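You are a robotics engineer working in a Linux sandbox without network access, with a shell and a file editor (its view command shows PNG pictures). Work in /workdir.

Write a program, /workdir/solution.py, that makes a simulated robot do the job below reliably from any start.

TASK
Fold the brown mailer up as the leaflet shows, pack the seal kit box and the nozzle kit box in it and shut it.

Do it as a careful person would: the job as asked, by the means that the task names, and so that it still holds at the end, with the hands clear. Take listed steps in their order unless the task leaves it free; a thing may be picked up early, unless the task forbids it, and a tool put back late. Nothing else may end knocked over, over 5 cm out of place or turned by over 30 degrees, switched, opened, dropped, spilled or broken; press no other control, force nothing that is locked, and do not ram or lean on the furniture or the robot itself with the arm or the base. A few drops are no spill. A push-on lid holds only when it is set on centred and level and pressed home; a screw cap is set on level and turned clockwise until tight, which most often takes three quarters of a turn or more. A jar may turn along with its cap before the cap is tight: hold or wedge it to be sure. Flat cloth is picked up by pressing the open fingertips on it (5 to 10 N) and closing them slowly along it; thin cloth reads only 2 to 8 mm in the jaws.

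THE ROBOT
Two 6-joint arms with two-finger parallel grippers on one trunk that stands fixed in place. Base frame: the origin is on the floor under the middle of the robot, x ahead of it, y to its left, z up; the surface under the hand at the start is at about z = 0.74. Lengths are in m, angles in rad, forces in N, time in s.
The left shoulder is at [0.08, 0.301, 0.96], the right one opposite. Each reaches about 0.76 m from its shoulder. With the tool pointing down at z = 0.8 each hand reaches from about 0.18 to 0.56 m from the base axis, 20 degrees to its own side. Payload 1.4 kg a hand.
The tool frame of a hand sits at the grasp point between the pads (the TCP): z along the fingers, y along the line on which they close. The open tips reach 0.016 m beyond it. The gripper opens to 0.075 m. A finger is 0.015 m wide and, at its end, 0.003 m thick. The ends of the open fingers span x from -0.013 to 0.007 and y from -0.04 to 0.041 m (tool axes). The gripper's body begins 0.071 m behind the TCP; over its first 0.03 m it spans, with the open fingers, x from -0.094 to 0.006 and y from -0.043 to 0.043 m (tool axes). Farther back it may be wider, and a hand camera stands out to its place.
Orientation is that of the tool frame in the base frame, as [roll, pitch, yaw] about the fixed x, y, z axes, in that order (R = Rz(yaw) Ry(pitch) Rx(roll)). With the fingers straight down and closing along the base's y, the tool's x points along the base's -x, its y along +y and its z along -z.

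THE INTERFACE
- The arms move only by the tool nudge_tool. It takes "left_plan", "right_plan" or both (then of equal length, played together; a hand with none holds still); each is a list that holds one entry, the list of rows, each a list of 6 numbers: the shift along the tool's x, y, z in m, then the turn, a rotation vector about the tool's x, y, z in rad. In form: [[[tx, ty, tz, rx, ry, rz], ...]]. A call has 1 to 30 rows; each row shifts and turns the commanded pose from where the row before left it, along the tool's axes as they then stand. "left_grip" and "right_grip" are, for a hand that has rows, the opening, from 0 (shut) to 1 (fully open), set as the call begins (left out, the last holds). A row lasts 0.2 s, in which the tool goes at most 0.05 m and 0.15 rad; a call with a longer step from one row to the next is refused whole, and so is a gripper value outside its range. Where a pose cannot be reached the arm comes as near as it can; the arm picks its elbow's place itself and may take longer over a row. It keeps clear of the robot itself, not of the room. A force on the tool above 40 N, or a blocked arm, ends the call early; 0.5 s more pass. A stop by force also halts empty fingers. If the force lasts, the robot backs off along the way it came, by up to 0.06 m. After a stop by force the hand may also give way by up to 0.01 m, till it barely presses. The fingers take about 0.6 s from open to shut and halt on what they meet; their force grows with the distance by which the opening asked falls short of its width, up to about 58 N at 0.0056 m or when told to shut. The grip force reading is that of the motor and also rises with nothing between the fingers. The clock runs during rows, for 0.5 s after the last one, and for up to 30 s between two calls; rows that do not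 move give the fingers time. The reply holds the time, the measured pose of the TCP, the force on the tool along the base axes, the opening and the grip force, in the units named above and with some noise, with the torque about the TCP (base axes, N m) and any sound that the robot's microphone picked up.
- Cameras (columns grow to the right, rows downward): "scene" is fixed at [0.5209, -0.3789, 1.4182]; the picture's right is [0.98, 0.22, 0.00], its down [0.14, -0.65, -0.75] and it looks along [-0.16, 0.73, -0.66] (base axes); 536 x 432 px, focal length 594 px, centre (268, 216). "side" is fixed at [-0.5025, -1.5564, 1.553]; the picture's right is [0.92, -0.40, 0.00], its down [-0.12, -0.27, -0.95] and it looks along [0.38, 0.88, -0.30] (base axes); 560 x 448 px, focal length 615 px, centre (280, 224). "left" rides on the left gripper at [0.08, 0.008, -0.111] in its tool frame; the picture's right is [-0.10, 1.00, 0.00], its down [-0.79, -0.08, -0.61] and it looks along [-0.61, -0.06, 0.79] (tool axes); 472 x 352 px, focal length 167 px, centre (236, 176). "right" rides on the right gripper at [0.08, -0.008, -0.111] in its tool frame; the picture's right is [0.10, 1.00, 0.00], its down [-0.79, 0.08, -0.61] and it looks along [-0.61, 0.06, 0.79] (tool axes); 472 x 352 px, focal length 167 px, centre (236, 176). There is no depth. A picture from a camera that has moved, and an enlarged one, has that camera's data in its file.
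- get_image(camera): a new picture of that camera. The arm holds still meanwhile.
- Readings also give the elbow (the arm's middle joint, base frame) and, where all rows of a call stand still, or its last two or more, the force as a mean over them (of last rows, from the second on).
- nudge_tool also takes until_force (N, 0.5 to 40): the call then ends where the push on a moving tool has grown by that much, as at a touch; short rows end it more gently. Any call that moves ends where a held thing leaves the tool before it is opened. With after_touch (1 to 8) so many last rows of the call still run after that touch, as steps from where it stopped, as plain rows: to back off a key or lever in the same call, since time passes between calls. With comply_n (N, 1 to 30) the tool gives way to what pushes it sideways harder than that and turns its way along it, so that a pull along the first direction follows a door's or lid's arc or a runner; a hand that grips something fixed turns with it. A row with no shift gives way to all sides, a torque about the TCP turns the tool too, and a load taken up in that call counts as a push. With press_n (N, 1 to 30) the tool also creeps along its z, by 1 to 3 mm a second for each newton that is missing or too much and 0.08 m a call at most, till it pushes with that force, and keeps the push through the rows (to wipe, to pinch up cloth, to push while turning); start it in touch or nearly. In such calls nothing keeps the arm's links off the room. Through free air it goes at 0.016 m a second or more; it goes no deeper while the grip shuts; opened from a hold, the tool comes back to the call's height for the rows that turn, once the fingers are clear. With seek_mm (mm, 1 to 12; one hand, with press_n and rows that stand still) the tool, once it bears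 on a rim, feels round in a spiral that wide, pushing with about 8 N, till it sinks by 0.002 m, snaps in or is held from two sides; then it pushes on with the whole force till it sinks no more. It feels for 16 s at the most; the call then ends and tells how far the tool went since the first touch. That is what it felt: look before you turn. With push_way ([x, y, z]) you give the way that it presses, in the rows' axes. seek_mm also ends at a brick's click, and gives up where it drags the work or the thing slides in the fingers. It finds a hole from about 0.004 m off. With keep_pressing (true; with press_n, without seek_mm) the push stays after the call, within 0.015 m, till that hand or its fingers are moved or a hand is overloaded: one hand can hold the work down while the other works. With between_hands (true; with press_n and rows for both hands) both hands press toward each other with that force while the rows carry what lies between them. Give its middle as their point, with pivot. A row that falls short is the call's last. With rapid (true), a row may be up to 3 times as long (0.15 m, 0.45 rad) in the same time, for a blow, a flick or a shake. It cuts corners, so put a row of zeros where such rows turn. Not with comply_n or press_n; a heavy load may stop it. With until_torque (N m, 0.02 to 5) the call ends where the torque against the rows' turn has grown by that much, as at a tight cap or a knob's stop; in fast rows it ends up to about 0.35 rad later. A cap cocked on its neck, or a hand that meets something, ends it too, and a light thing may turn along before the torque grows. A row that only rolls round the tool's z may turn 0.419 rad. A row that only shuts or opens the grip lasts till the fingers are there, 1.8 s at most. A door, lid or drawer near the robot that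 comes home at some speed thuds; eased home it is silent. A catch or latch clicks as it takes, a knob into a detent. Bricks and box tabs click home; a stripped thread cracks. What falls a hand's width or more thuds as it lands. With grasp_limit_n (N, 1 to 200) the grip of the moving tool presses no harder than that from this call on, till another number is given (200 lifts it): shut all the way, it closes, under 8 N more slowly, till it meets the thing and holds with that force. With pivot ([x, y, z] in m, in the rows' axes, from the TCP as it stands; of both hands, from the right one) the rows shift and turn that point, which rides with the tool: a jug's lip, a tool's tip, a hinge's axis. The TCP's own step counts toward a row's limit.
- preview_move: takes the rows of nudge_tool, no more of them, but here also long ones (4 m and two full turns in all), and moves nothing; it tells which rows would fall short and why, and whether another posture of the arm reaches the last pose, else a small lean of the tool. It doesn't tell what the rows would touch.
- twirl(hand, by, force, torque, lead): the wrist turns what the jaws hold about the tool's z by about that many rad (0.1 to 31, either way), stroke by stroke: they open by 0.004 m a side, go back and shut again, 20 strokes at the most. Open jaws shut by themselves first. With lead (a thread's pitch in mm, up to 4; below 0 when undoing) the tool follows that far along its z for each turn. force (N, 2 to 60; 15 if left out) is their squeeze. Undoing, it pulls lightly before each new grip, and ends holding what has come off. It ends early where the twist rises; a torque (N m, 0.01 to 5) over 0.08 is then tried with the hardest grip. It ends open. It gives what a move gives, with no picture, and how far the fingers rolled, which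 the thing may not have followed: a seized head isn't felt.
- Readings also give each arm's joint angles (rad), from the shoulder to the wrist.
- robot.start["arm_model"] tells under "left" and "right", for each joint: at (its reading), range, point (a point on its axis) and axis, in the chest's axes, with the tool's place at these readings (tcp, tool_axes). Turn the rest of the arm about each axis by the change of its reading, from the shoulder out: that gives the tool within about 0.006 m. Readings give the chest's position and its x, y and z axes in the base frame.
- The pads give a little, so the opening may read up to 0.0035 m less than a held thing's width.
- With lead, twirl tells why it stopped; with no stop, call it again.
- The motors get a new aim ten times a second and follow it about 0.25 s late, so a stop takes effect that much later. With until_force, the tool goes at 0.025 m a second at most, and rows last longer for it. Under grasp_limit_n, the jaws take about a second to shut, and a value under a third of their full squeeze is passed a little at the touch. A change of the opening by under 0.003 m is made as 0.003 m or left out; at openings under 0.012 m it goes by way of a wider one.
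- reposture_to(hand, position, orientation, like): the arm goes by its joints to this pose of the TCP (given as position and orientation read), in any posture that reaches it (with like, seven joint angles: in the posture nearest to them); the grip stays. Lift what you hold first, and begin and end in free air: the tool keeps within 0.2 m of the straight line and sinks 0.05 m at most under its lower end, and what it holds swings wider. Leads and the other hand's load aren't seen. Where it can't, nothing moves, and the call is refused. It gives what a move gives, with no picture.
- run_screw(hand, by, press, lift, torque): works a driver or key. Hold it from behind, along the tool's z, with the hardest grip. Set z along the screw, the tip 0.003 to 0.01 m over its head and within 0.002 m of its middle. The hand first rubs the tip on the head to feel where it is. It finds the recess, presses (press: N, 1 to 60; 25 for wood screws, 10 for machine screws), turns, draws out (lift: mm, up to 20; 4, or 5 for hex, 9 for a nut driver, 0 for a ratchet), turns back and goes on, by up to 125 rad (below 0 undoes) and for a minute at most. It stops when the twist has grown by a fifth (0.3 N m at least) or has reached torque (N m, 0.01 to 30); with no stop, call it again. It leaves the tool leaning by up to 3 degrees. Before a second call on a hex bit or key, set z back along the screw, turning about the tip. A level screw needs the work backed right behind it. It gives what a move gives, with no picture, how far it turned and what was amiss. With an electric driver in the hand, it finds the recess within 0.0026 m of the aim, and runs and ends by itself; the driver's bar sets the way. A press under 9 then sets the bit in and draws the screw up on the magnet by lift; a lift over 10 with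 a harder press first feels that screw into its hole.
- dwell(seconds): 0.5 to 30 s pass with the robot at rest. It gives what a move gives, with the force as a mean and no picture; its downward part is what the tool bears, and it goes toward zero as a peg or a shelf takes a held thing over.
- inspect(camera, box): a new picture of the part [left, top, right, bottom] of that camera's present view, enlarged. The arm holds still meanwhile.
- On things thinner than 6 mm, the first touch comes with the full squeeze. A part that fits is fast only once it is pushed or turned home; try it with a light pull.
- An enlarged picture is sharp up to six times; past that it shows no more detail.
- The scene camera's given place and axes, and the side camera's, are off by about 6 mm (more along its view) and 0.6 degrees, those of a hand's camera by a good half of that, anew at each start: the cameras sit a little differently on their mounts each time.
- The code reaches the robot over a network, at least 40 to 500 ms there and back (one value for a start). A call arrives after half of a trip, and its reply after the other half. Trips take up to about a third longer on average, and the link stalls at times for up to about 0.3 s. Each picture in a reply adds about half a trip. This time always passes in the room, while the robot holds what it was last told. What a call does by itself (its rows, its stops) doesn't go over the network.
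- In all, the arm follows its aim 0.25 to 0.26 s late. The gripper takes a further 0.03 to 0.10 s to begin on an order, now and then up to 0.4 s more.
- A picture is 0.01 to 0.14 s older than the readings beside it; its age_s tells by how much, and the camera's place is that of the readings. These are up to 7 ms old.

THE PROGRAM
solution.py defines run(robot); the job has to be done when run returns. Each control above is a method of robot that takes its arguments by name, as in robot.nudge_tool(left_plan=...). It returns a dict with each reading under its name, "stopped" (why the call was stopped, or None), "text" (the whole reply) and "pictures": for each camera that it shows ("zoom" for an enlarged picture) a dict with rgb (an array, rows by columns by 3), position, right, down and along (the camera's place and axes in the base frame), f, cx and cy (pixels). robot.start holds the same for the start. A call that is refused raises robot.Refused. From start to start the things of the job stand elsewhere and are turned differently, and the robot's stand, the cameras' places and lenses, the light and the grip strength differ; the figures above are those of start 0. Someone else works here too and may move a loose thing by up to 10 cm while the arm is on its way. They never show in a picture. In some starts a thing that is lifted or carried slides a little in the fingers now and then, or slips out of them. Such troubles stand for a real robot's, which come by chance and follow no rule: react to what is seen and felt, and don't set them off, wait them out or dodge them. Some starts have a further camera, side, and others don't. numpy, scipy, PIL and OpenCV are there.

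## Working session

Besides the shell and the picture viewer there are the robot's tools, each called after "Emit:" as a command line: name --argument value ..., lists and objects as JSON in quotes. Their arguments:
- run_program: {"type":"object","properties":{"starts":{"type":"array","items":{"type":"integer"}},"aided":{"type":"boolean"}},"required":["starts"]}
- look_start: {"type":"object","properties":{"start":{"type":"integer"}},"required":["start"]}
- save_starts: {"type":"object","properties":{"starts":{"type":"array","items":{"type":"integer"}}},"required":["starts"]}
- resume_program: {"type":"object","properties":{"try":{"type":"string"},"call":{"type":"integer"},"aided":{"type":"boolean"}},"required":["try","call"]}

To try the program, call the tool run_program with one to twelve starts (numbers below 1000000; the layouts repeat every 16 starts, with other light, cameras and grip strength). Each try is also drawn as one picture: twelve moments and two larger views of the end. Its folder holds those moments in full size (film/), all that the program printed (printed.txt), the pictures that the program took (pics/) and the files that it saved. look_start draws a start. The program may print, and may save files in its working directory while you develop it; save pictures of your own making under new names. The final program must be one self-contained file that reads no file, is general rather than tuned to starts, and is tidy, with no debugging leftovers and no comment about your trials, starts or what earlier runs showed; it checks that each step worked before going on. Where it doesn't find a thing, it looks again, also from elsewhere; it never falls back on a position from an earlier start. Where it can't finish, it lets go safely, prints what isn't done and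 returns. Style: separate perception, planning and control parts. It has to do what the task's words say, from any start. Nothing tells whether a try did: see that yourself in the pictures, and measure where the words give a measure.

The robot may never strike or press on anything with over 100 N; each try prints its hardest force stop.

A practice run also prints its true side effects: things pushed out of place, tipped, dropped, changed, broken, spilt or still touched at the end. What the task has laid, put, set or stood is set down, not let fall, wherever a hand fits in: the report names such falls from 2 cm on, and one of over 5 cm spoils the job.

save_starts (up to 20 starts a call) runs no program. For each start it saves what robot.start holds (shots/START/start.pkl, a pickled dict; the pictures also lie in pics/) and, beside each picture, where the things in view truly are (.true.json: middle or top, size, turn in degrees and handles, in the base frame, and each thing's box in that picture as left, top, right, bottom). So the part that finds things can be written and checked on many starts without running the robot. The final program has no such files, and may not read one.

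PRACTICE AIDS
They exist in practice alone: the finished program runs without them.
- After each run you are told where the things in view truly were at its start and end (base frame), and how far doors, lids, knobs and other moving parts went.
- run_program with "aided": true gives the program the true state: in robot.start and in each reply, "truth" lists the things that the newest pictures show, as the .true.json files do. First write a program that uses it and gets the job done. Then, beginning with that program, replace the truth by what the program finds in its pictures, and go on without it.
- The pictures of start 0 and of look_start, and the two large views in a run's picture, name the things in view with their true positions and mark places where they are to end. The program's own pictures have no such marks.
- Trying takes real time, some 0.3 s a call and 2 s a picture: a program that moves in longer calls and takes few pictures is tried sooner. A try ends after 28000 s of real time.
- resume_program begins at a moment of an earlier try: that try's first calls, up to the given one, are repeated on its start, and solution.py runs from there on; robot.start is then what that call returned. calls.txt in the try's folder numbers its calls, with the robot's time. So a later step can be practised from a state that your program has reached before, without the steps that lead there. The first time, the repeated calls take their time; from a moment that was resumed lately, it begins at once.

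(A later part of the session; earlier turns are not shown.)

Emit:
run_program --starts '[16,17,18,19,20,22,23,24]' --aided true

```text
start 16: the program ran to its end; ended at 98 s after 40 calls; force stops 0; side effects: none; picture: runs/067_start16/film.png
truly, at the start (base frame, m): brown mailer middle [0.406, 0.284, 0.741], turned -25.0 degrees; seal kit box middle [0.231, 0.576, 0.75], turned 82.0 degrees; brown mailer inside top [0.408, 0.288, 0.743], turned -25.0 degrees; nozzle kit box middle [0.239, 0.028, 0.75], turned 35.0 degrees; brown mailer left wall top middle [0.266, 0.349, 0.741], turned to -0.0 degrees (shut 90.0, open 0.0); brown mailer left inner wall middle [0.235, 0.363, 0.741], turned to -0.0 degrees (shut 90.0, open 0.0); brown mailer left outer wall middle [0.297, 0.334, 0.741], turned to -0.0 degrees (shut 90.0, open 0.0); port cap middle [0.322, -0.073, 0.751], turned -90.0 degrees; brown mailer left back ear middle [0.343, 0.403, 0.741], turned to 0.0 degrees (shut 90.0, open 0.0); brown mailer left front ear middle [0.274, 0.255, 0.741], turned to -0.0 degrees (shut 90.0, open 0.0); inlet valve middle [0.39, -0.083, 0.753], turned -90.0 degrees; port cap middle [0.322, -0.135, 0.751], turned -90.0 degrees; brown mailer left lid wing middle [0.384, 0.475, 0.741], turned to 0.0 degrees (shut 90.0, open 0.0); brown mailer back wall middle [0.441, 0.359, 0.741], turned to -0.0 degrees (shut 90.0, open 0.0); inlet valve middle [0.45, -0.083, 0.753], turned -65.0 degrees; brown mailer front wall middle [0.372, 0.209, 0.741], turned to 0.0 degrees (shut 90.0, open 0.0)
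truly, at the end (base frame, m): brown mailer middle [0.406, 0.284, 0.741], turned -25.0 degrees; seal kit box middle [0.231, 0.576, 0.75], turned 82.0 degrees; brown mailer inside top [0.408, 0.288, 0.743], turned -25.0 degrees; nozzle kit box middle [0.239, 0.028, 0.75], turned 35.0 degrees; inlet valve middle [0.39, -0.083, 0.753], turned -90.0 degrees; inlet valve middle [0.45, -0.083, 0.753], turned -65.0 degrees; port cap middle [0.322, -0.073, 0.751], turned -90.0 degrees; inlet valve middle [0.51, -0.083, 0.753], turned -40.0 degrees; port cap middle [0.322, -0.135, 0.751], turned -90.0 degrees; port cap middle [0.322, -0.197, 0.751], turned -90.0 degrees; brown mailer right front ear middle [0.47, 0.165, 0.741], turned to -0.0 degrees (shut 90.0, open 0.0); brown mailer front wall middle [0.372, 0.209, 0.741], turned to 0.0 degrees (shut 90.0, open 0.0); brown mailer left lid wing middle [0.384, 0.475, 0.741], turned to 0.0 degrees (shut 90.0, open 0.0); brown mailer right outer wall middle [0.515, 0.234, 0.741], turned to -0.0 degrees (shut 90.0, open 0.0); brown mailer right wall top middle [0.547, 0.219, 0.741], turned to -0.0 degrees (shut 90.0, open 0.0); leaflet middle [0.709, -0.178, 0.873], turned -90.0 degrees
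truly, parts that move: brown mailer left wall top turns from 90 (shut) to 0 (open) degrees: -0 at the start, -0 to -0 on the way, -0 at the end; brown mailer left inner wall turns from 90 (shut) to 0 (open) degrees: -0 at the start, -0 to -0 on the way, -0 at the end; brown mailer left outer wall turns from 90 (shut) to 0 (open) degrees: -0 at the start, -0 to -0 on the way, -0 at the end; brown mailer left back ear turns from 90 (shut) to 0 (open) degrees: 0 at the start, 0 to 0 on the way, 0 at the end; brown mailer left front ear turns from 90 (shut) to 0 (open) degrees: -0 at the start, -0 to -0 on the way, -0 at the end; brown mailer left lid wing turns from 90 (shut) to 0 (open) degrees: 0 at the start, 0 to 0 on the way, 0 at the end; brown mailer back wall turns from 90 (shut) to 0 (open) degrees: -0 at the start, -0 to -0 on the way, -0 at the end; brown mailer front wall turns from 90 (shut) to 0 (open) degrees: 0 at the start, 0 to 0 on the way, 0 at the end

start 17: the program ran to its end; ended at 77 s after 42 calls; force stops 0; side effects: none; picture: runs/067_start17/film.png
truly, at the start (base frame, m): brown mailer middle [0.417, -0.062, 0.741], turned -164.0 degrees; seal kit box middle [0.714, 0.062, 0.75], turned -158.0 degrees; brown mailer inside top [0.419, -0.066, 0.743], turned -164.0 degrees; nozzle kit box middle [0.309, -0.303, 0.75], turned -53.0 degrees; brown mailer right lid wing middle [0.367, -0.248, 0.741], turned to 0.0 degrees (shut 90.0, open 0.0); brown mailer right back ear middle [0.337, -0.171, 0.741], turned to 0.0 degrees (shut 90.0, open 0.0); brown mailer right wall top middle [0.269, -0.106, 0.741], turned to -0.0 degrees (shut 90.0, open 0.0); brown mailer right outer wall middle [0.302, -0.096, 0.741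], turned to -0.0 degrees (shut 90.0, open 0.0); inlet valve middle [0.217, -0.334, 0.753], turned -135.0 degrees; port cap middle [0.176, -0.279, 0.751], turned -135.0 degrees; brown mailer right inner wall middle [0.236, -0.115, 0.741], turned to -0.0 degrees (shut 90.0, open 0.0); brown mailer lid middle [0.463, -0.22, 0.741], turned to -0.0 degrees (shut 90.0, open 0.0); brown mailer back wall middle [0.441, -0.142, 0.741], turned to -0.0 degrees (shut 90.0, open 0.0); inlet valve middle [0.26, -0.377, 0.753], turned -110.0 degrees; brown mailer tuck flap middle [0.485, -0.295, 0.741], turned to -0.0 degrees (shut 90.0, open 0.0); inlet valve middle [0.302, -0.419, 0.753], turned -85.0 degrees
truly, at the end (base frame, m): brown mailer middle [0.417, -0.062, 0.741], turned -164.0 degrees; seal kit box middle [0.714, 0.062, 0.75], turned -158.0 degrees; brown mailer inside top [0.419, -0.066, 0.743], turned -164.0 degrees; nozzle kit box middle [0.309, -0.303, 0.75], turned -53.0 degrees; inlet valve middle [0.302, -0.419, 0.753], turned -85.0 degrees; leaflet middle [0.375, -0.627, 0.873], turned -135.0 degrees; inlet valve middle [0.26, -0.377, 0.753], turned -110.0 degrees; inlet valve middle [0.217, -0.334, 0.753], turned -135.0 degrees; port cap middle [0.176, -0.279, 0.751], turned -135.0 degrees; brown mailer front wall middle [0.394, 0.017, 0.741], turned to 0.0 degrees (shut 90.0, open 0.0); brown mailer left front ear middle [0.498, 0.046, 0.741], turned to -0.0 degrees (shut 90.0, open 0.0); brown mailer right front ear middle [0.291, -0.014, 0.741], turned to -0.0 degrees (shut 90.0, open 0.0); brown mailer right lid wing middle [0.367, -0.248, 0.741], turned to 0.0 degrees (shut 90.0, open 0.0); brown mailer tuck flap middle [0.485, -0.295, 0.741], turned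 to -0.0 degrees (shut 90.0, open 0.0); brown mailer left outer wall middle [0.533, -0.029, 0.741], turned to -0.0 degrees (shut 90.0, open 0.0); brown mailer left wall top middle [0.566, -0.019, 0.741], turned to -0.0 degrees (shut 90.0, open 0.0)
truly, parts that move: brown mailer right lid wing turns from 90 (shut) to 0 (open) degrees: 0 at the start, 0 to 0 on the way, 0 at the end; brown mailer right back ear turns from 90 (shut) to 0 (open) degrees: 0 at the start, 0 to 0 on the way, 0 at the end; brown mailer right wall top turns from 90 (shut) to 0 (open) degrees: -0 at the start, -0 to -0 on the way, -0 at the end; brown mailer right outer wall turns from 90 (shut) to 0 (open) degrees: -0 at the start, -0 to -0 on the way, -0 at the end; brown mailer right inner wall turns from 90 (shut) to 0 (open) degrees: -0 at the start, -0 to -0 on the way, -0 at the end; brown mailer lid turns from 90 (shut) to 0 (open) degrees: -0 at the start, -0 to -0 on the way, -0 at the end; brown mailer back wall turns from 90 (shut) to 0 (open) degrees: -0 at the start, -0 to -0 on the way, -0 at the end; brown mailer tuck flap turns from 90 (shut) to 0 (open) degrees: -0 at the start, -0 to -0 on the way, -0 at the end

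start 18: the program ran to its end; ended at 92 s after 42 calls; force stops 0; side effects: none; picture: runs/067_start18/film.png
truly, at the start (base frame, m): brown mailer middle [0.31, 0.203, 0.741], turned -176.0 degrees; seal kit box middle [0.425, 0.413, 0.75], turned 139.0 degrees; brown mailer inside top [0.31, 0.199, 0.743], turned -176.0 degrees; nozzle kit box middle [0.364, -0.089, 0.75], turned 3.0 degrees; brown mailer right lid wing middle [0.222, 0.032, 0.741], turned to 0.0 degrees (shut 90.0, open 0.0); brown mailer lid middle [0.322, 0.039, 0.741], turned to -0.0 degrees (shut 90.0, open 0.0); brown mailer right back ear middle [0.208, 0.114, 0.741], turned to 0.0 degrees (shut 90.0, open 0.0); brown mailer back wall middle [0.316, 0.12, 0.741], turned to -0.0 degrees (shut 90.0, open 0.0); brown mailer tuck flap middle [0.327, -0.038, 0.741], turned to -0.0 degrees (shut 90.0, open 0.0); brown mailer left lid wing middle [0.422, 0.047, 0.741], turned to 0.0 degrees (shut 90.0, open 0.0); brown mailer right outer wall middle [0.19, 0.194, 0.741], turned to -0.0 degrees (shut 90.0, open 0.0); brown mailer front wall middle [0.303, 0.286, 0.741], turned to 0.0 degrees (shut 90.0, open 0.0); brown mailer right wall top middle [0.155, 0.192, 0.741], turned to -0.0 degrees (shut 90.0, open 0.0); brown mailer left back ear middle [0.423, 0.13, 0.741], turned to 0.0 degrees (shut 90.0, open 0.0); brown mailer left front ear middle [0.411, 0.292, 0.741], turned to -0.0 degrees (shut 90.0, open 0.0); brown mailer right inner wall middle [0.121, 0.189, 0.741], turned to -0.0 degrees (shut 90.0, open 0.0)
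truly, at the end (base frame, m): brown mailer middle [0.31, 0.203, 0.741], turned -176.0 degrees; seal kit box middle [0.425, 0.413, 0.75], turned 139.0 degrees; brown mailer inside top [0.31, 0.199, 0.743], turned -176.0 degrees; nozzle kit box middle [0.364, -0.089, 0.75], turned 3.0 degrees; port cap middle [0.322, -0.235, 0.751], turned -90.0 degrees; port cap middle [0.322, -0.173, 0.751], turned -90.0 degrees; port cap middle [0.322, -0.297, 0.751], turned -90.0 degrees; inlet valve middle [0.39, -0.183, 0.753], turned -90.0 degrees; port cap middle [0.322, -0.359, 0.751], turned -90.0 degrees; inlet valve middle [0.45, -0.183, 0.753], turned -65.0 degrees; brown mailer tuck flap middle [0.327, -0.038, 0.741], turned to -0.0 degrees (shut 90.0, open 0.0); port cap middle [0.322, -0.421, 0.751], turned -90.0 degrees; inlet valve middle [0.51, -0.183, 0.753], turned -40.0 degrees; brown mailer front wall middle [0.303, 0.286, 0.741], turned to 0.0 degrees (shut 90.0, open 0.0); brown mailer right front ear middle [0.196, 0.276, 0.741], turned to -0.0 degrees (shut 90.0, open 0.0); port cap middle [0.322, -0.483, 0.751], turned -90.0 degrees
truly, parts that move: brown mailer right lid wing turns from 90 (shut) to 0 (open) degrees: 0 at the start, 0 to 0 on the way, 0 at the end; brown mailer lid turns from 90 (shut) to 0 (open) degrees: -0 at the start, -0 to -0 on the way, -0 at the end; brown mailer right back ear turns from 90 (shut) to 0 (open) degrees: 0 at the start, 0 to 0 on the way, 0 at the end; brown mailer back wall turns from 90 (shut) to 0 (open) degrees: -0 at the start, -0 to -0 on the way, -0 at the end; brown mailer tuck flap turns from 90 (shut) to 0 (open) degrees: -0 at the start, -0 to -0 on the way, -0 at the end; brown mailer left lid wing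 turns from 90 (shut) to 0 (open) degrees: 0 at the start, 0 to 0 on the way, 0 at the end; brown mailer right outer wall turns from 90 (shut) to 0 (open) degrees: -0 at the start, -0 to -0 on the way, -0 at the end; brown mailer front wall turns from 90 (shut) to 0 (open) degrees: 0 at the start, 0 to 0 on the way, 0 at the end

start 19: the program ran to its end; ended at 94 s after 42 calls; force stops 0; side effects: none; picture: runs/067_start19/film.png
truly, at the start (base frame, m): brown mailer middle [0.388, -0.091, 0.741], turned -163.0 degrees; seal kit box middle [0.685, 0.045, 0.75], turned 174.0 degrees; brown mailer inside top [0.389, -0.095, 0.743], turned -163.0 degrees; nozzle kit box middle [0.235, -0.327, 0.75], turned 177.0 degrees; brown mailer right back ear middle [0.31, -0.201, 0.741], turned to 0.0 degrees (shut 90.0, open 0.0); brown mailer right lid wing middle [0.342, -0.277, 0.741], turned to 0.0 degrees (shut 90.0, open 0.0); brown mailer back wall middle [0.413, -0.17, 0.741], turned to -0.0 degrees (shut 90.0, open 0.0); brown mailer lid middle [0.437, -0.248, 0.741], turned to -0.0 degrees (shut 90.0, open 0.0); brown mailer right outer wall middle [0.274, -0.126, 0.741], turned to -0.0 degrees (shut 90.0, open 0.0); brown mailer right wall top middle [0.24, -0.137, 0.741], turned to -0.0 degrees (shut 90.0, open 0.0); brown mailer right inner wall middle [0.208, -0.147, 0.741], turned to -0.0 degrees (shut 90.0, open 0.0); brown mailer tuck flap middle [0.46, -0.322, 0.741], turned to -0.0 degrees (shut 90.0, open 0.0); brown mailer right front ear middle [0.261, -0.045, 0.741], turned to -0.0 degrees (shut 90.0, open 0.0); brown mailer left lid wing middle [0.533, -0.218, 0.741], turned to 0.0 degrees (shut 90.0, open 0.0);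 brown mailer left back ear middle [0.515, -0.137, 0.741], turned to 0.0 degrees (shut 90.0, open 0.0); brown mailer front wall middle [0.364, -0.012, 0.741], turned to 0.0 degrees (shut 90.0, open 0.0)
truly, at the end (base frame, m): brown mailer middle [0.388, -0.091, 0.741], turned -163.0 degrees; seal kit box middle [0.685, 0.045, 0.75], turned 174.0 degrees; brown mailer inside top [0.389, -0.095, 0.743], turned -163.0 degrees; nozzle kit box middle [0.235, -0.327, 0.75], turned 177.0 degrees; inlet valve middle [0.231, -0.49, 0.753], turned -85.0 degrees; inlet valve middle [0.189, -0.448, 0.753], turned -110.0 degrees; leaflet middle [0.305, -0.698, 0.873], turned -135.0 degrees; inlet valve middle [0.146, -0.405, 0.753], turned -135.0 degrees; brown mailer right lid wing middle [0.342, -0.277, 0.741], turned to 0.0 degrees (shut 90.0, open 0.0); brown mailer left front ear middle [0.467, 0.019, 0.741], turned to -0.0 degrees (shut 90.0, open 0.0); brown mailer front wall middle [0.364, -0.012, 0.741], turned to 0.0 degrees (shut 90.0, open 0.0); brown mailer tuck flap middle [0.46, -0.322, 0.741], turned to -0.0 degrees (shut 90.0, open 0.0); outlet valve middle [0.026, -0.695, 0.753], turned -85.0 degrees; brown mailer right back ear middle [0.31, -0.201, 0.741], turned to 0.0 degrees (shut 90.0, open 0.0); brown mailer right front ear middle [0.261, -0.045, 0.741], turned to -0.0 degrees (shut 90.0, open 0.0); brown mailer lid middle [0.437, -0.248, 0.741], turned to -0.0 degrees (shut 90.0, open 0.0)
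truly, parts that move: brown mailer right back ear turns from 90 (shut) to 0 (open) degrees: 0 at the start, 0 to 0 on the way, 0 at the end; brown mailer right lid wing turns from 90 (shut) to 0 (open) degrees: 0 at the start, 0 to 0 on the way, 0 at the end; brown mailer back wall turns from 90 (shut) to 0 (open) degrees: -0 at the start, -0 to -0 on the way, -0 at the end; brown mailer lid turns from 90 (shut) to 0 (open) degrees: -0 at the start, -0 to -0 on the way, -0 at the end; brown mailer right outer wall turns from 90 (shut) to 0 (open) degrees: -0 at the start, -0 to -0 on the way, -0 at the end; brown mailer right wall top turns from 90 (shut) to 0 (open) degrees: -0 at the start, -0 to -0 on the way, -0 at the end; brown mailer right inner wall turns from 90 (shut) to 0 (open) degrees: -0 at the start, -0 to -0 on the way, -0 at the end; brown mailer tuck flap turns from 90 (shut) to 0 (open) degrees: -0 at the start, -0 to -0 on the way, -0 at the end

start 20: the program ran to its end; ended at 78 s after 43 calls; force stops 0; side effects: none; picture: runs/067_start20/film.png
truly, at the start (base frame, m): brown mailer middle [0.352, 0.315, 0.741], turned -125.0 degrees; seal kit box middle [0.584, 0.561, 0.75], turned 178.0 degrees; brown mailer inside top [0.355, 0.312, 0.743], turned -125.0 degrees; nozzle kit box middle [0.484, 0.04, 0.75], turned -52.0 degrees; port cap middle [0.372, -0.321, 0.751], turned -90.0 degrees; port cap middle [0.372, -0.383, 0.751], turned -90.0 degrees; port cap middle [0.372, -0.259, 0.751], turned -90.0 degrees; outlet valve middle [0.44, -0.373, 0.753], turned -90.0 degrees; port cap middle [0.372, -0.197, 0.751], turned -90.0 degrees; outlet valve middle [0.5, -0.373, 0.753], turned -65.0 degrees; port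 cap middle [0.372, -0.135, 0.751], turned -90.0 degrees; outlet valve middle [0.56, -0.373, 0.753], turned -40.0 degrees; port cap middle [0.372, -0.073, 0.751], turned -90.0 degrees; brown mailer left front ear middle [0.346, 0.449, 0.741], turned to -0.0 degrees (shut 90.0, open 0.0); inlet valve middle [0.44, -0.083, 0.753], turned -90.0 degrees; brown mailer front wall middle [0.284, 0.362, 0.741], turned to 0.0 degrees (shut 90.0, open 0.0)
truly, at the end (base frame, m): brown mailer middle [0.352, 0.315, 0.741], turned -125.0 degrees; seal kit box middle [0.584, 0.561, 0.75], turned 178.0 degrees; brown mailer inside top [0.355, 0.312, 0.743], turned -125.0 degrees; nozzle kit box middle [0.484, 0.04, 0.75], turned -52.0 degrees; port cap middle [0.372, -0.073, 0.751], turned -90.0 degrees; inlet valve middle [0.44, -0.083, 0.753], turned -90.0 degrees; port cap middle [0.372, -0.135, 0.751], turned -90.0 degrees; inlet valve middle [0.5, -0.083, 0.753], turned -65.0 degrees; port cap middle [0.372, -0.197, 0.751], turned -90.0 degrees; inlet valve middle [0.56, -0.083, 0.753], turned -40.0 degrees; port cap middle [0.372, -0.259, 0.751], turned -90.0 degrees; brown mailer right lid wing middle [0.43, 0.139, 0.741], turned to 0.0 degrees (shut 90.0, open 0.0); brown mailer left front ear middle [0.346, 0.449, 0.741], turned to -0.0 degrees (shut 90.0, open 0.0); brown mailer right back ear middle [0.357, 0.18, 0.741], turned to 0.0 degrees (shut 90.0, open 0.0); port cap middle [0.372, -0.321, 0.751], turned -90.0 degrees; brown mailer right inner wall middle [0.244, 0.16, 0.741], turned to -0.0 degrees (shut 90.0, open 0.0)
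truly, parts that move: brown mailer left front ear turns from 90 (shut) to 0 (open) degrees: -0 at the start, -0 to -0 on the way, -0 at the end; brown mailer front wall turns from 90 (shut) to 0 (open) degrees: 0 at the start, 0 to 0 on the way, 0 at the end; brown mailer right lid wing turns from 90 (shut) to 0 (open) degrees: 0 at the start, 0 to 0 on the way, 0 at the end; brown mailer right back ear turns from 90 (shut) to 0 (open) degrees: 0 at the start, 0 to 0 on the way, 0 at the end; brown mailer right inner wall turns from 90 (shut) to 0 (open) degrees: -0 at the start, -0 to -0 on the way, -0 at the end; brown mailer right wall top turns from 90 (shut) to 0 (open) degrees: -0 at the start, -0 to -0 on the way, -0 at the end; brown mailer right front ear turns from 90 (shut) to 0 (open) degrees: -0 at the start, -0 to -0 on the way, -0 at the end; brown mailer left outer wall turns from 90 (shut) to 0 (open) degrees: -0 at the start, -0 to -0 on the way, -0 at the end

start 22: the program ran to its end; ended at 83 s after 42 calls; force stops 0; side effects: none; picture: runs/067_start22/film.png
truly, at the start (base frame, m): brown mailer middle [0.46, -0.192, 0.741], turned -107.0 degrees; seal kit box middle [0.728, -0.091, 0.75], turned 170.0 degrees; brown mailer inside top [0.464, -0.193, 0.743], turned -107.0 degrees; nozzle kit box middle [0.366, -0.459, 0.75], turned 64.0 degrees; brown mailer left front ear middle [0.413, -0.066, 0.741], turned to -0.0 degrees (shut 90.0, open 0.0); brown mailer front wall middle [0.381, -0.169, 0.741], turned to 0.0 degrees (shut 90.0, open 0.0); port cap middle [0.211, -0.456, 0.751], turned -135.0 degrees; brown mailer right inner wall middle [0.406, -0.373, 0.741], turned to -0.0 degrees (shut 90.0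, open 0.0); inlet valve middle [0.252, -0.511, 0.753], turned -135.0 degrees; brown mailer right front ear middle [0.351, -0.272, 0.741], turned to -0.0 degrees (shut 90.0, open 0.0); brown mailer left outer wall middle [0.495, -0.077, 0.741], turned to -0.0 degrees (shut 90.0, open 0.0); brown mailer right wall top middle [0.415, -0.341, 0.741], turned to -0.0 degrees (shut 90.0, open 0.0); brown mailer left wall top middle [0.505, -0.044, 0.741], turned to -0.0 degrees (shut 90.0, open 0.0); brown mailer right outer wall middle [0.425, -0.307, 0.741], turned to -0.0 degrees (shut 90.0, open 0.0); brown mailer left inner wall middle [0.514, -0.012, 0.741], turned to -0.0 degrees (shut 90.0, open 0.0); port cap middle [0.168, -0.5, 0.751], turned -135.0 degrees
truly, at the end (base frame, m): brown mailer middle [0.46, -0.192, 0.741], turned -107.0 degrees; seal kit box middle [0.728, -0.091, 0.75], turned 170.0 degrees; brown mailer inside top [0.464, -0.193, 0.743], turned -107.0 degrees; nozzle kit box middle [0.366, -0.459, 0.75], turned 64.0 degrees; inlet valve middle [0.337, -0.596, 0.753], turned -85.0 degrees; inlet valve middle [0.295, -0.554, 0.753], turned -110.0 degrees; brown mailer right inner wall middle [0.406, -0.373, 0.741], turned to -0.0 degrees (shut 90.0, open 0.0); brown mailer left inner wall middle [0.514, -0.012, 0.741], turned to -0.0 degrees (shut 90.0, open 0.0); leaflet middle [0.411, -0.804, 0.873], turned -135.0 degrees; brown mailer right wall top middle [0.415, -0.341, 0.741], turned to -0.0 degrees (shut 90.0, open 0.0); inlet valve middle [0.252, -0.511, 0.753], turned -135.0 degrees; brown mailer right back ear middle [0.507, -0.319, 0.741], turned to 0.0 degrees (shut 90.0, open 0.0); brown mailer left wall top middle [0.505, -0.044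, 0.741], turned to -0.0 degrees (shut 90.0, open 0.0); brown mailer right lid wing middle [0.589, -0.335, 0.741], turned to 0.0 degrees (shut 90.0, open 0.0); brown mailer right outer wall middle [0.425, -0.307, 0.741], turned to -0.0 degrees (shut 90.0, open 0.0); brown mailer left front ear middle [0.413, -0.066, 0.741], turned to -0.0 degrees (shut 90.0, open 0.0)
truly, parts that move: brown mailer left front ear turns from 90 (shut) to 0 (open) degrees: -0 at the start, -0 to -0 on the way, -0 at the end; brown mailer front wall turns from 90 (shut) to 0 (open) degrees: 0 at the start, 0 to 0 on the way, 0 at the end; brown mailer right inner wall turns from 90 (shut) to 0 (open) degrees: -0 at the start, -0 to -0 on the way, -0 at the end; brown mailer right front ear turns from 90 (shut) to 0 (open) degrees: -0 at the start, -0 to -0 on the way, -0 at the end; brown mailer left outer wall turns from 90 (shut) to 0 (open) degrees: -0 at the start, -0 to -0 on the way, -0 at the end; brown mailer right wall top turns from 90 (shut) to 0 (open) degrees: -0 at the start, -0 to -0 on the way, -0 at the end; brown mailer left wall top turns from 90 (shut) to 0 (open) degrees: -0 at the start, -0 to -0 on the way, -0 at the end; brown mailer right outer wall turns from 90 (shut) to 0 (open) degrees: -0 at the start, -0 to -0 on the way, -0 at the end

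start 23: the program ran to its end; ended at 96 s after 40 calls; force stops 0; side effects: none; picture: runs/067_start23/film.png
truly, at the start (base frame, m): brown mailer middle [0.437, -0.087, 0.741], turned -167.0 degrees; seal kit box middle [0.572, 0.108, 0.75], turned -121.0 degrees; brown mailer inside top [0.438, -0.091, 0.743], turned -167.0 degrees; nozzle kit box middle [0.241, -0.266, 0.75], turned -27.0 degrees; brown mailer right inner wall middle [0.253, -0.129, 0.741], turned to -0.0 degrees (shut 90.0, open 0.0); brown mailer right wall top middle [0.286, -0.121, 0.741], turned to -0.0 degrees (shut 90.0, open 0.0); brown mailer right back ear middle [0.35, -0.19, 0.741], turned to 0.0 degrees (shut 90.0, open 0.0); brown mailer right outer wall middle [0.32, -0.114, 0.741], turned to -0.0 degrees (shut 90.0, open 0.0); brown mailer right lid wing middle [0.376, -0.269, 0.741], turned to 0.0 degrees (shut 90.0, open 0.0); brown mailer right front ear middle [0.314, -0.031, 0.741], turned to -0.0 degrees (shut 90.0, open 0.0); port cap middle [0.176, -0.35, 0.751], turned -135.0 degrees; brown mailer back wall middle [0.455, -0.168, 0.741], turned to -0.0 degrees (shut 90.0, open 0.0); brown mailer lid middle [0.474, -0.247, 0.741], turned to -0.0 degrees (shut 90.0, open 0.0); inlet valve middle [0.217, -0.405, 0.753], turned -135.0 degrees; brown mailer front wall middle [0.418, -0.006, 0.741], turned to 0.0 degrees (shut 90.0, open 0.0); inlet valve middle [0.26, -0.448, 0.753], turned -110.0 degrees
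truly, at the end (base frame, m): brown mailer middle [0.437, -0.087, 0.741], turned -167.0 degrees; seal kit box middle [0.572, 0.108, 0.75], turned -121.0 degrees; brown mailer inside top [0.438, -0.091, 0.743], turned -167.0 degrees; nozzle kit box middle [0.241, -0.266, 0.75], turned -27.0 degrees; inlet valve middle [0.302, -0.49, 0.753], turned -85.0 degrees; leaflet middle [0.375, -0.698, 0.873], turned -135.0 degrees; inlet valve middle [0.26, -0.448, 0.753], turned -110.0 degrees; inlet valve middle [0.217, -0.405, 0.753], turned -135.0 degrees; brown mailer tuck flap middle [0.491, -0.323, 0.741], turned to -0.0 degrees (shut 90.0, open 0.0); brown mailer right lid wing middle [0.376, -0.269, 0.741], turned to 0.0 degrees (shut 90.0, open 0.0); brown mailer left front ear middle [0.523, 0.017, 0.741], turned to -0.0 degrees (shut 90.0, open 0.0); brown mailer front wall middle [0.418, -0.006, 0.741], turned to 0.0 degrees (shut 90.0, open 0.0); port cap middle [0.176, -0.35, 0.751], turned -135.0 degrees; brown mailer lid middle [0.474, -0.247, 0.741], turned to -0.0 degrees (shut 90.0, open 0.0); leaflet middle [0.71, -0.392, 0.873], turned -135.0 degrees; brown mailer right front ear middle [0.314, -0.031, 0.741], turned to -0.0 degrees (shut 90.0, open 0.0)
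truly, parts that move: brown mailer right inner wall turns from 90 (shut) to 0 (open) degrees: -0 at the start, -0 to -0 on the way, -0 at the end; brown mailer right wall top turns from 90 (shut) to 0 (open) degrees: -0 at the start, -0 to -0 on the way, -0 at the end; brown mailer right back ear turns from 90 (shut) to 0 (open) degrees: 0 at the start, 0 to 0 on the way, 0 at the end; brown mailer right outer wall turns from 90 (shut) to 0 (open) degrees: -0 at the start, -0 to -0 on the way, -0 at the end; brown mailer right lid wing turns from 90 (shut) to 0 (open) degrees: 0 at the start, 0 to 0 on the way, 0 at the end; brown mailer right front ear turns from 90 (shut) to 0 (open) degrees: -0 at the start, -0 to -0 on the way, -0 at the end; brown mailer back wall turns from 90 (shut) to 0 (open) degrees: -0 at the start, -0 to -0 on the way, -0 at the end; brown mailer lid turns from 90 (shut) to 0 (open) degrees: -0 at the start, -0 to -0 on the way, -0 at the end

start 24: the program ran to its end; ended at 76 s after 41 calls; force stops 0; side effects: none; picture: runs/067_start24/film.png
truly, at the start (base frame, m): brown mailer middle [0.412, -0.061, 0.741], turned -128.0 degrees; seal kit box middle [0.732, 0.028, 0.75], turned -110.0 degrees; brown mailer inside top [0.415, -0.063, 0.743], turned -128.0 degrees; nozzle kit box middle [0.356, -0.317, 0.75], turned -75.0 degrees; brown mailer right back ear middle [0.409, -0.196, 0.741], turned to 0.0 degrees (shut 90.0, open 0.0); brown mailer right inner wall middle [0.295, -0.209, 0.741], turned to -0.0 degrees (shut 90.0, open 0.0); brown mailer right wall top middle [0.316, -0.182, 0.741], turned to -0.0 degrees (shut 90.0, open 0.0); brown mailer right outer wall middle [0.338, -0.155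, 0.741], turned to -0.0 degrees (shut 90.0, open 0.0); brown mailer right lid wing middle [0.479, -0.241, 0.741], turned to 0.0 degrees (shut 90.0, open 0.0); inlet valve middle [0.26, -0.377, 0.753], turned -110.0 degrees; inlet valve middle [0.217, -0.334, 0.753], turned -135.0 degrees; inlet valve middle [0.302, -0.419, 0.753], turned -85.0 degrees; port cap middle [0.176, -0.279, 0.751], turned -135.0 degrees; brown mailer right front ear middle [0.281, -0.095, 0.741], turned to -0.0 degrees (shut 90.0, open 0.0); brown mailer back wall middle [0.477, -0.112, 0.741], turned to -0.0 degrees (shut 90.0, open 0.0); brown mailer lid middle [0.541, -0.163, 0.741], turned to -0.0 degrees (shut 90.0, open 0.0)
truly, at the end (base frame, m): brown mailer middle [0.412, -0.061, 0.741], turned -128.0 degrees; seal kit box middle [0.732, 0.028, 0.75], turned -110.0 degrees; brown mailer inside top [0.415, -0.063, 0.743], turned -128.0 degrees; nozzle kit box middle [0.356, -0.317, 0.75], turned -75.0 degrees; inlet valve middle [0.302, -0.419, 0.753], turned -85.0 degrees; inlet valve middle [0.26, -0.377, 0.753], turned -110.0 degrees; leaflet middle [0.375, -0.627, 0.873], turned -135.0 degrees; inlet valve middle [0.217, -0.334, 0.753], turned -135.0 degrees; brown mailer left front ear middle [0.415, 0.074, 0.741], turned to -0.0 degrees (shut 90.0, open 0.0); brown mailer right lid wing middle [0.479, -0.241, 0.741], turned to 0.0 degrees (shut 90.0, open 0.0); brown mailer right inner wall middle [0.295, -0.209, 0.741], turned to -0.0 degrees (shut 90.0, open 0.0); brown mailer left inner wall middle [0.529, 0.087, 0.741], turned to -0.0 degrees (shut 90.0, open 0.0); brown mailer right back ear middle [0.409, -0.196, 0.741], turned to 0.0 degrees (shut 90.0, open 0.0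); port cap middle [0.176, -0.279, 0.751], turned -135.0 degrees; brown mailer left wall top middle [0.508, 0.061, 0.741], turned to -0.0 degrees (shut 90.0, open 0.0); brown mailer right wall top middle [0.316, -0.182, 0.741], turned to -0.0 degrees (shut 90.0, open 0.0)
truly, parts that move: brown mailer right back ear turns from 90 (shut) to 0 (open) degrees: 0 at the start, 0 to 0 on the way, 0 at the end; brown mailer right inner wall turns from 90 (shut) to 0 (open) degrees: -0 at the start, -0 to -0 on the way, -0 at the end; brown mailer right wall top turns from 90 (shut) to 0 (open) degrees: -0 at the start, -0 to -0 on the way, -0 at the end; brown mailer right outer wall turns from 90 (shut) to 0 (open) degrees: -0 at the start, -0 to -0 on the way, -0 at the end; brown mailer right lid wing turns from 90 (shut) to 0 (open) degrees: 0 at the start, 0 to 0 on the way, 0 at the end; brown mailer right front ear turns from 90 (shut) to 0 (open) degrees: -0 at the start, -0 to -0 on the way, -0 at the end; brown mailer back wall turns from 90 (shut) to 0 (open) degrees: -0 at the start, -0 to -0 on the way, -0 at the end; brown mailer lid turns from 90 (shut) to 0 (open) degrees: -0 at the start, -0 to -0 on the way, -0 at the end
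```

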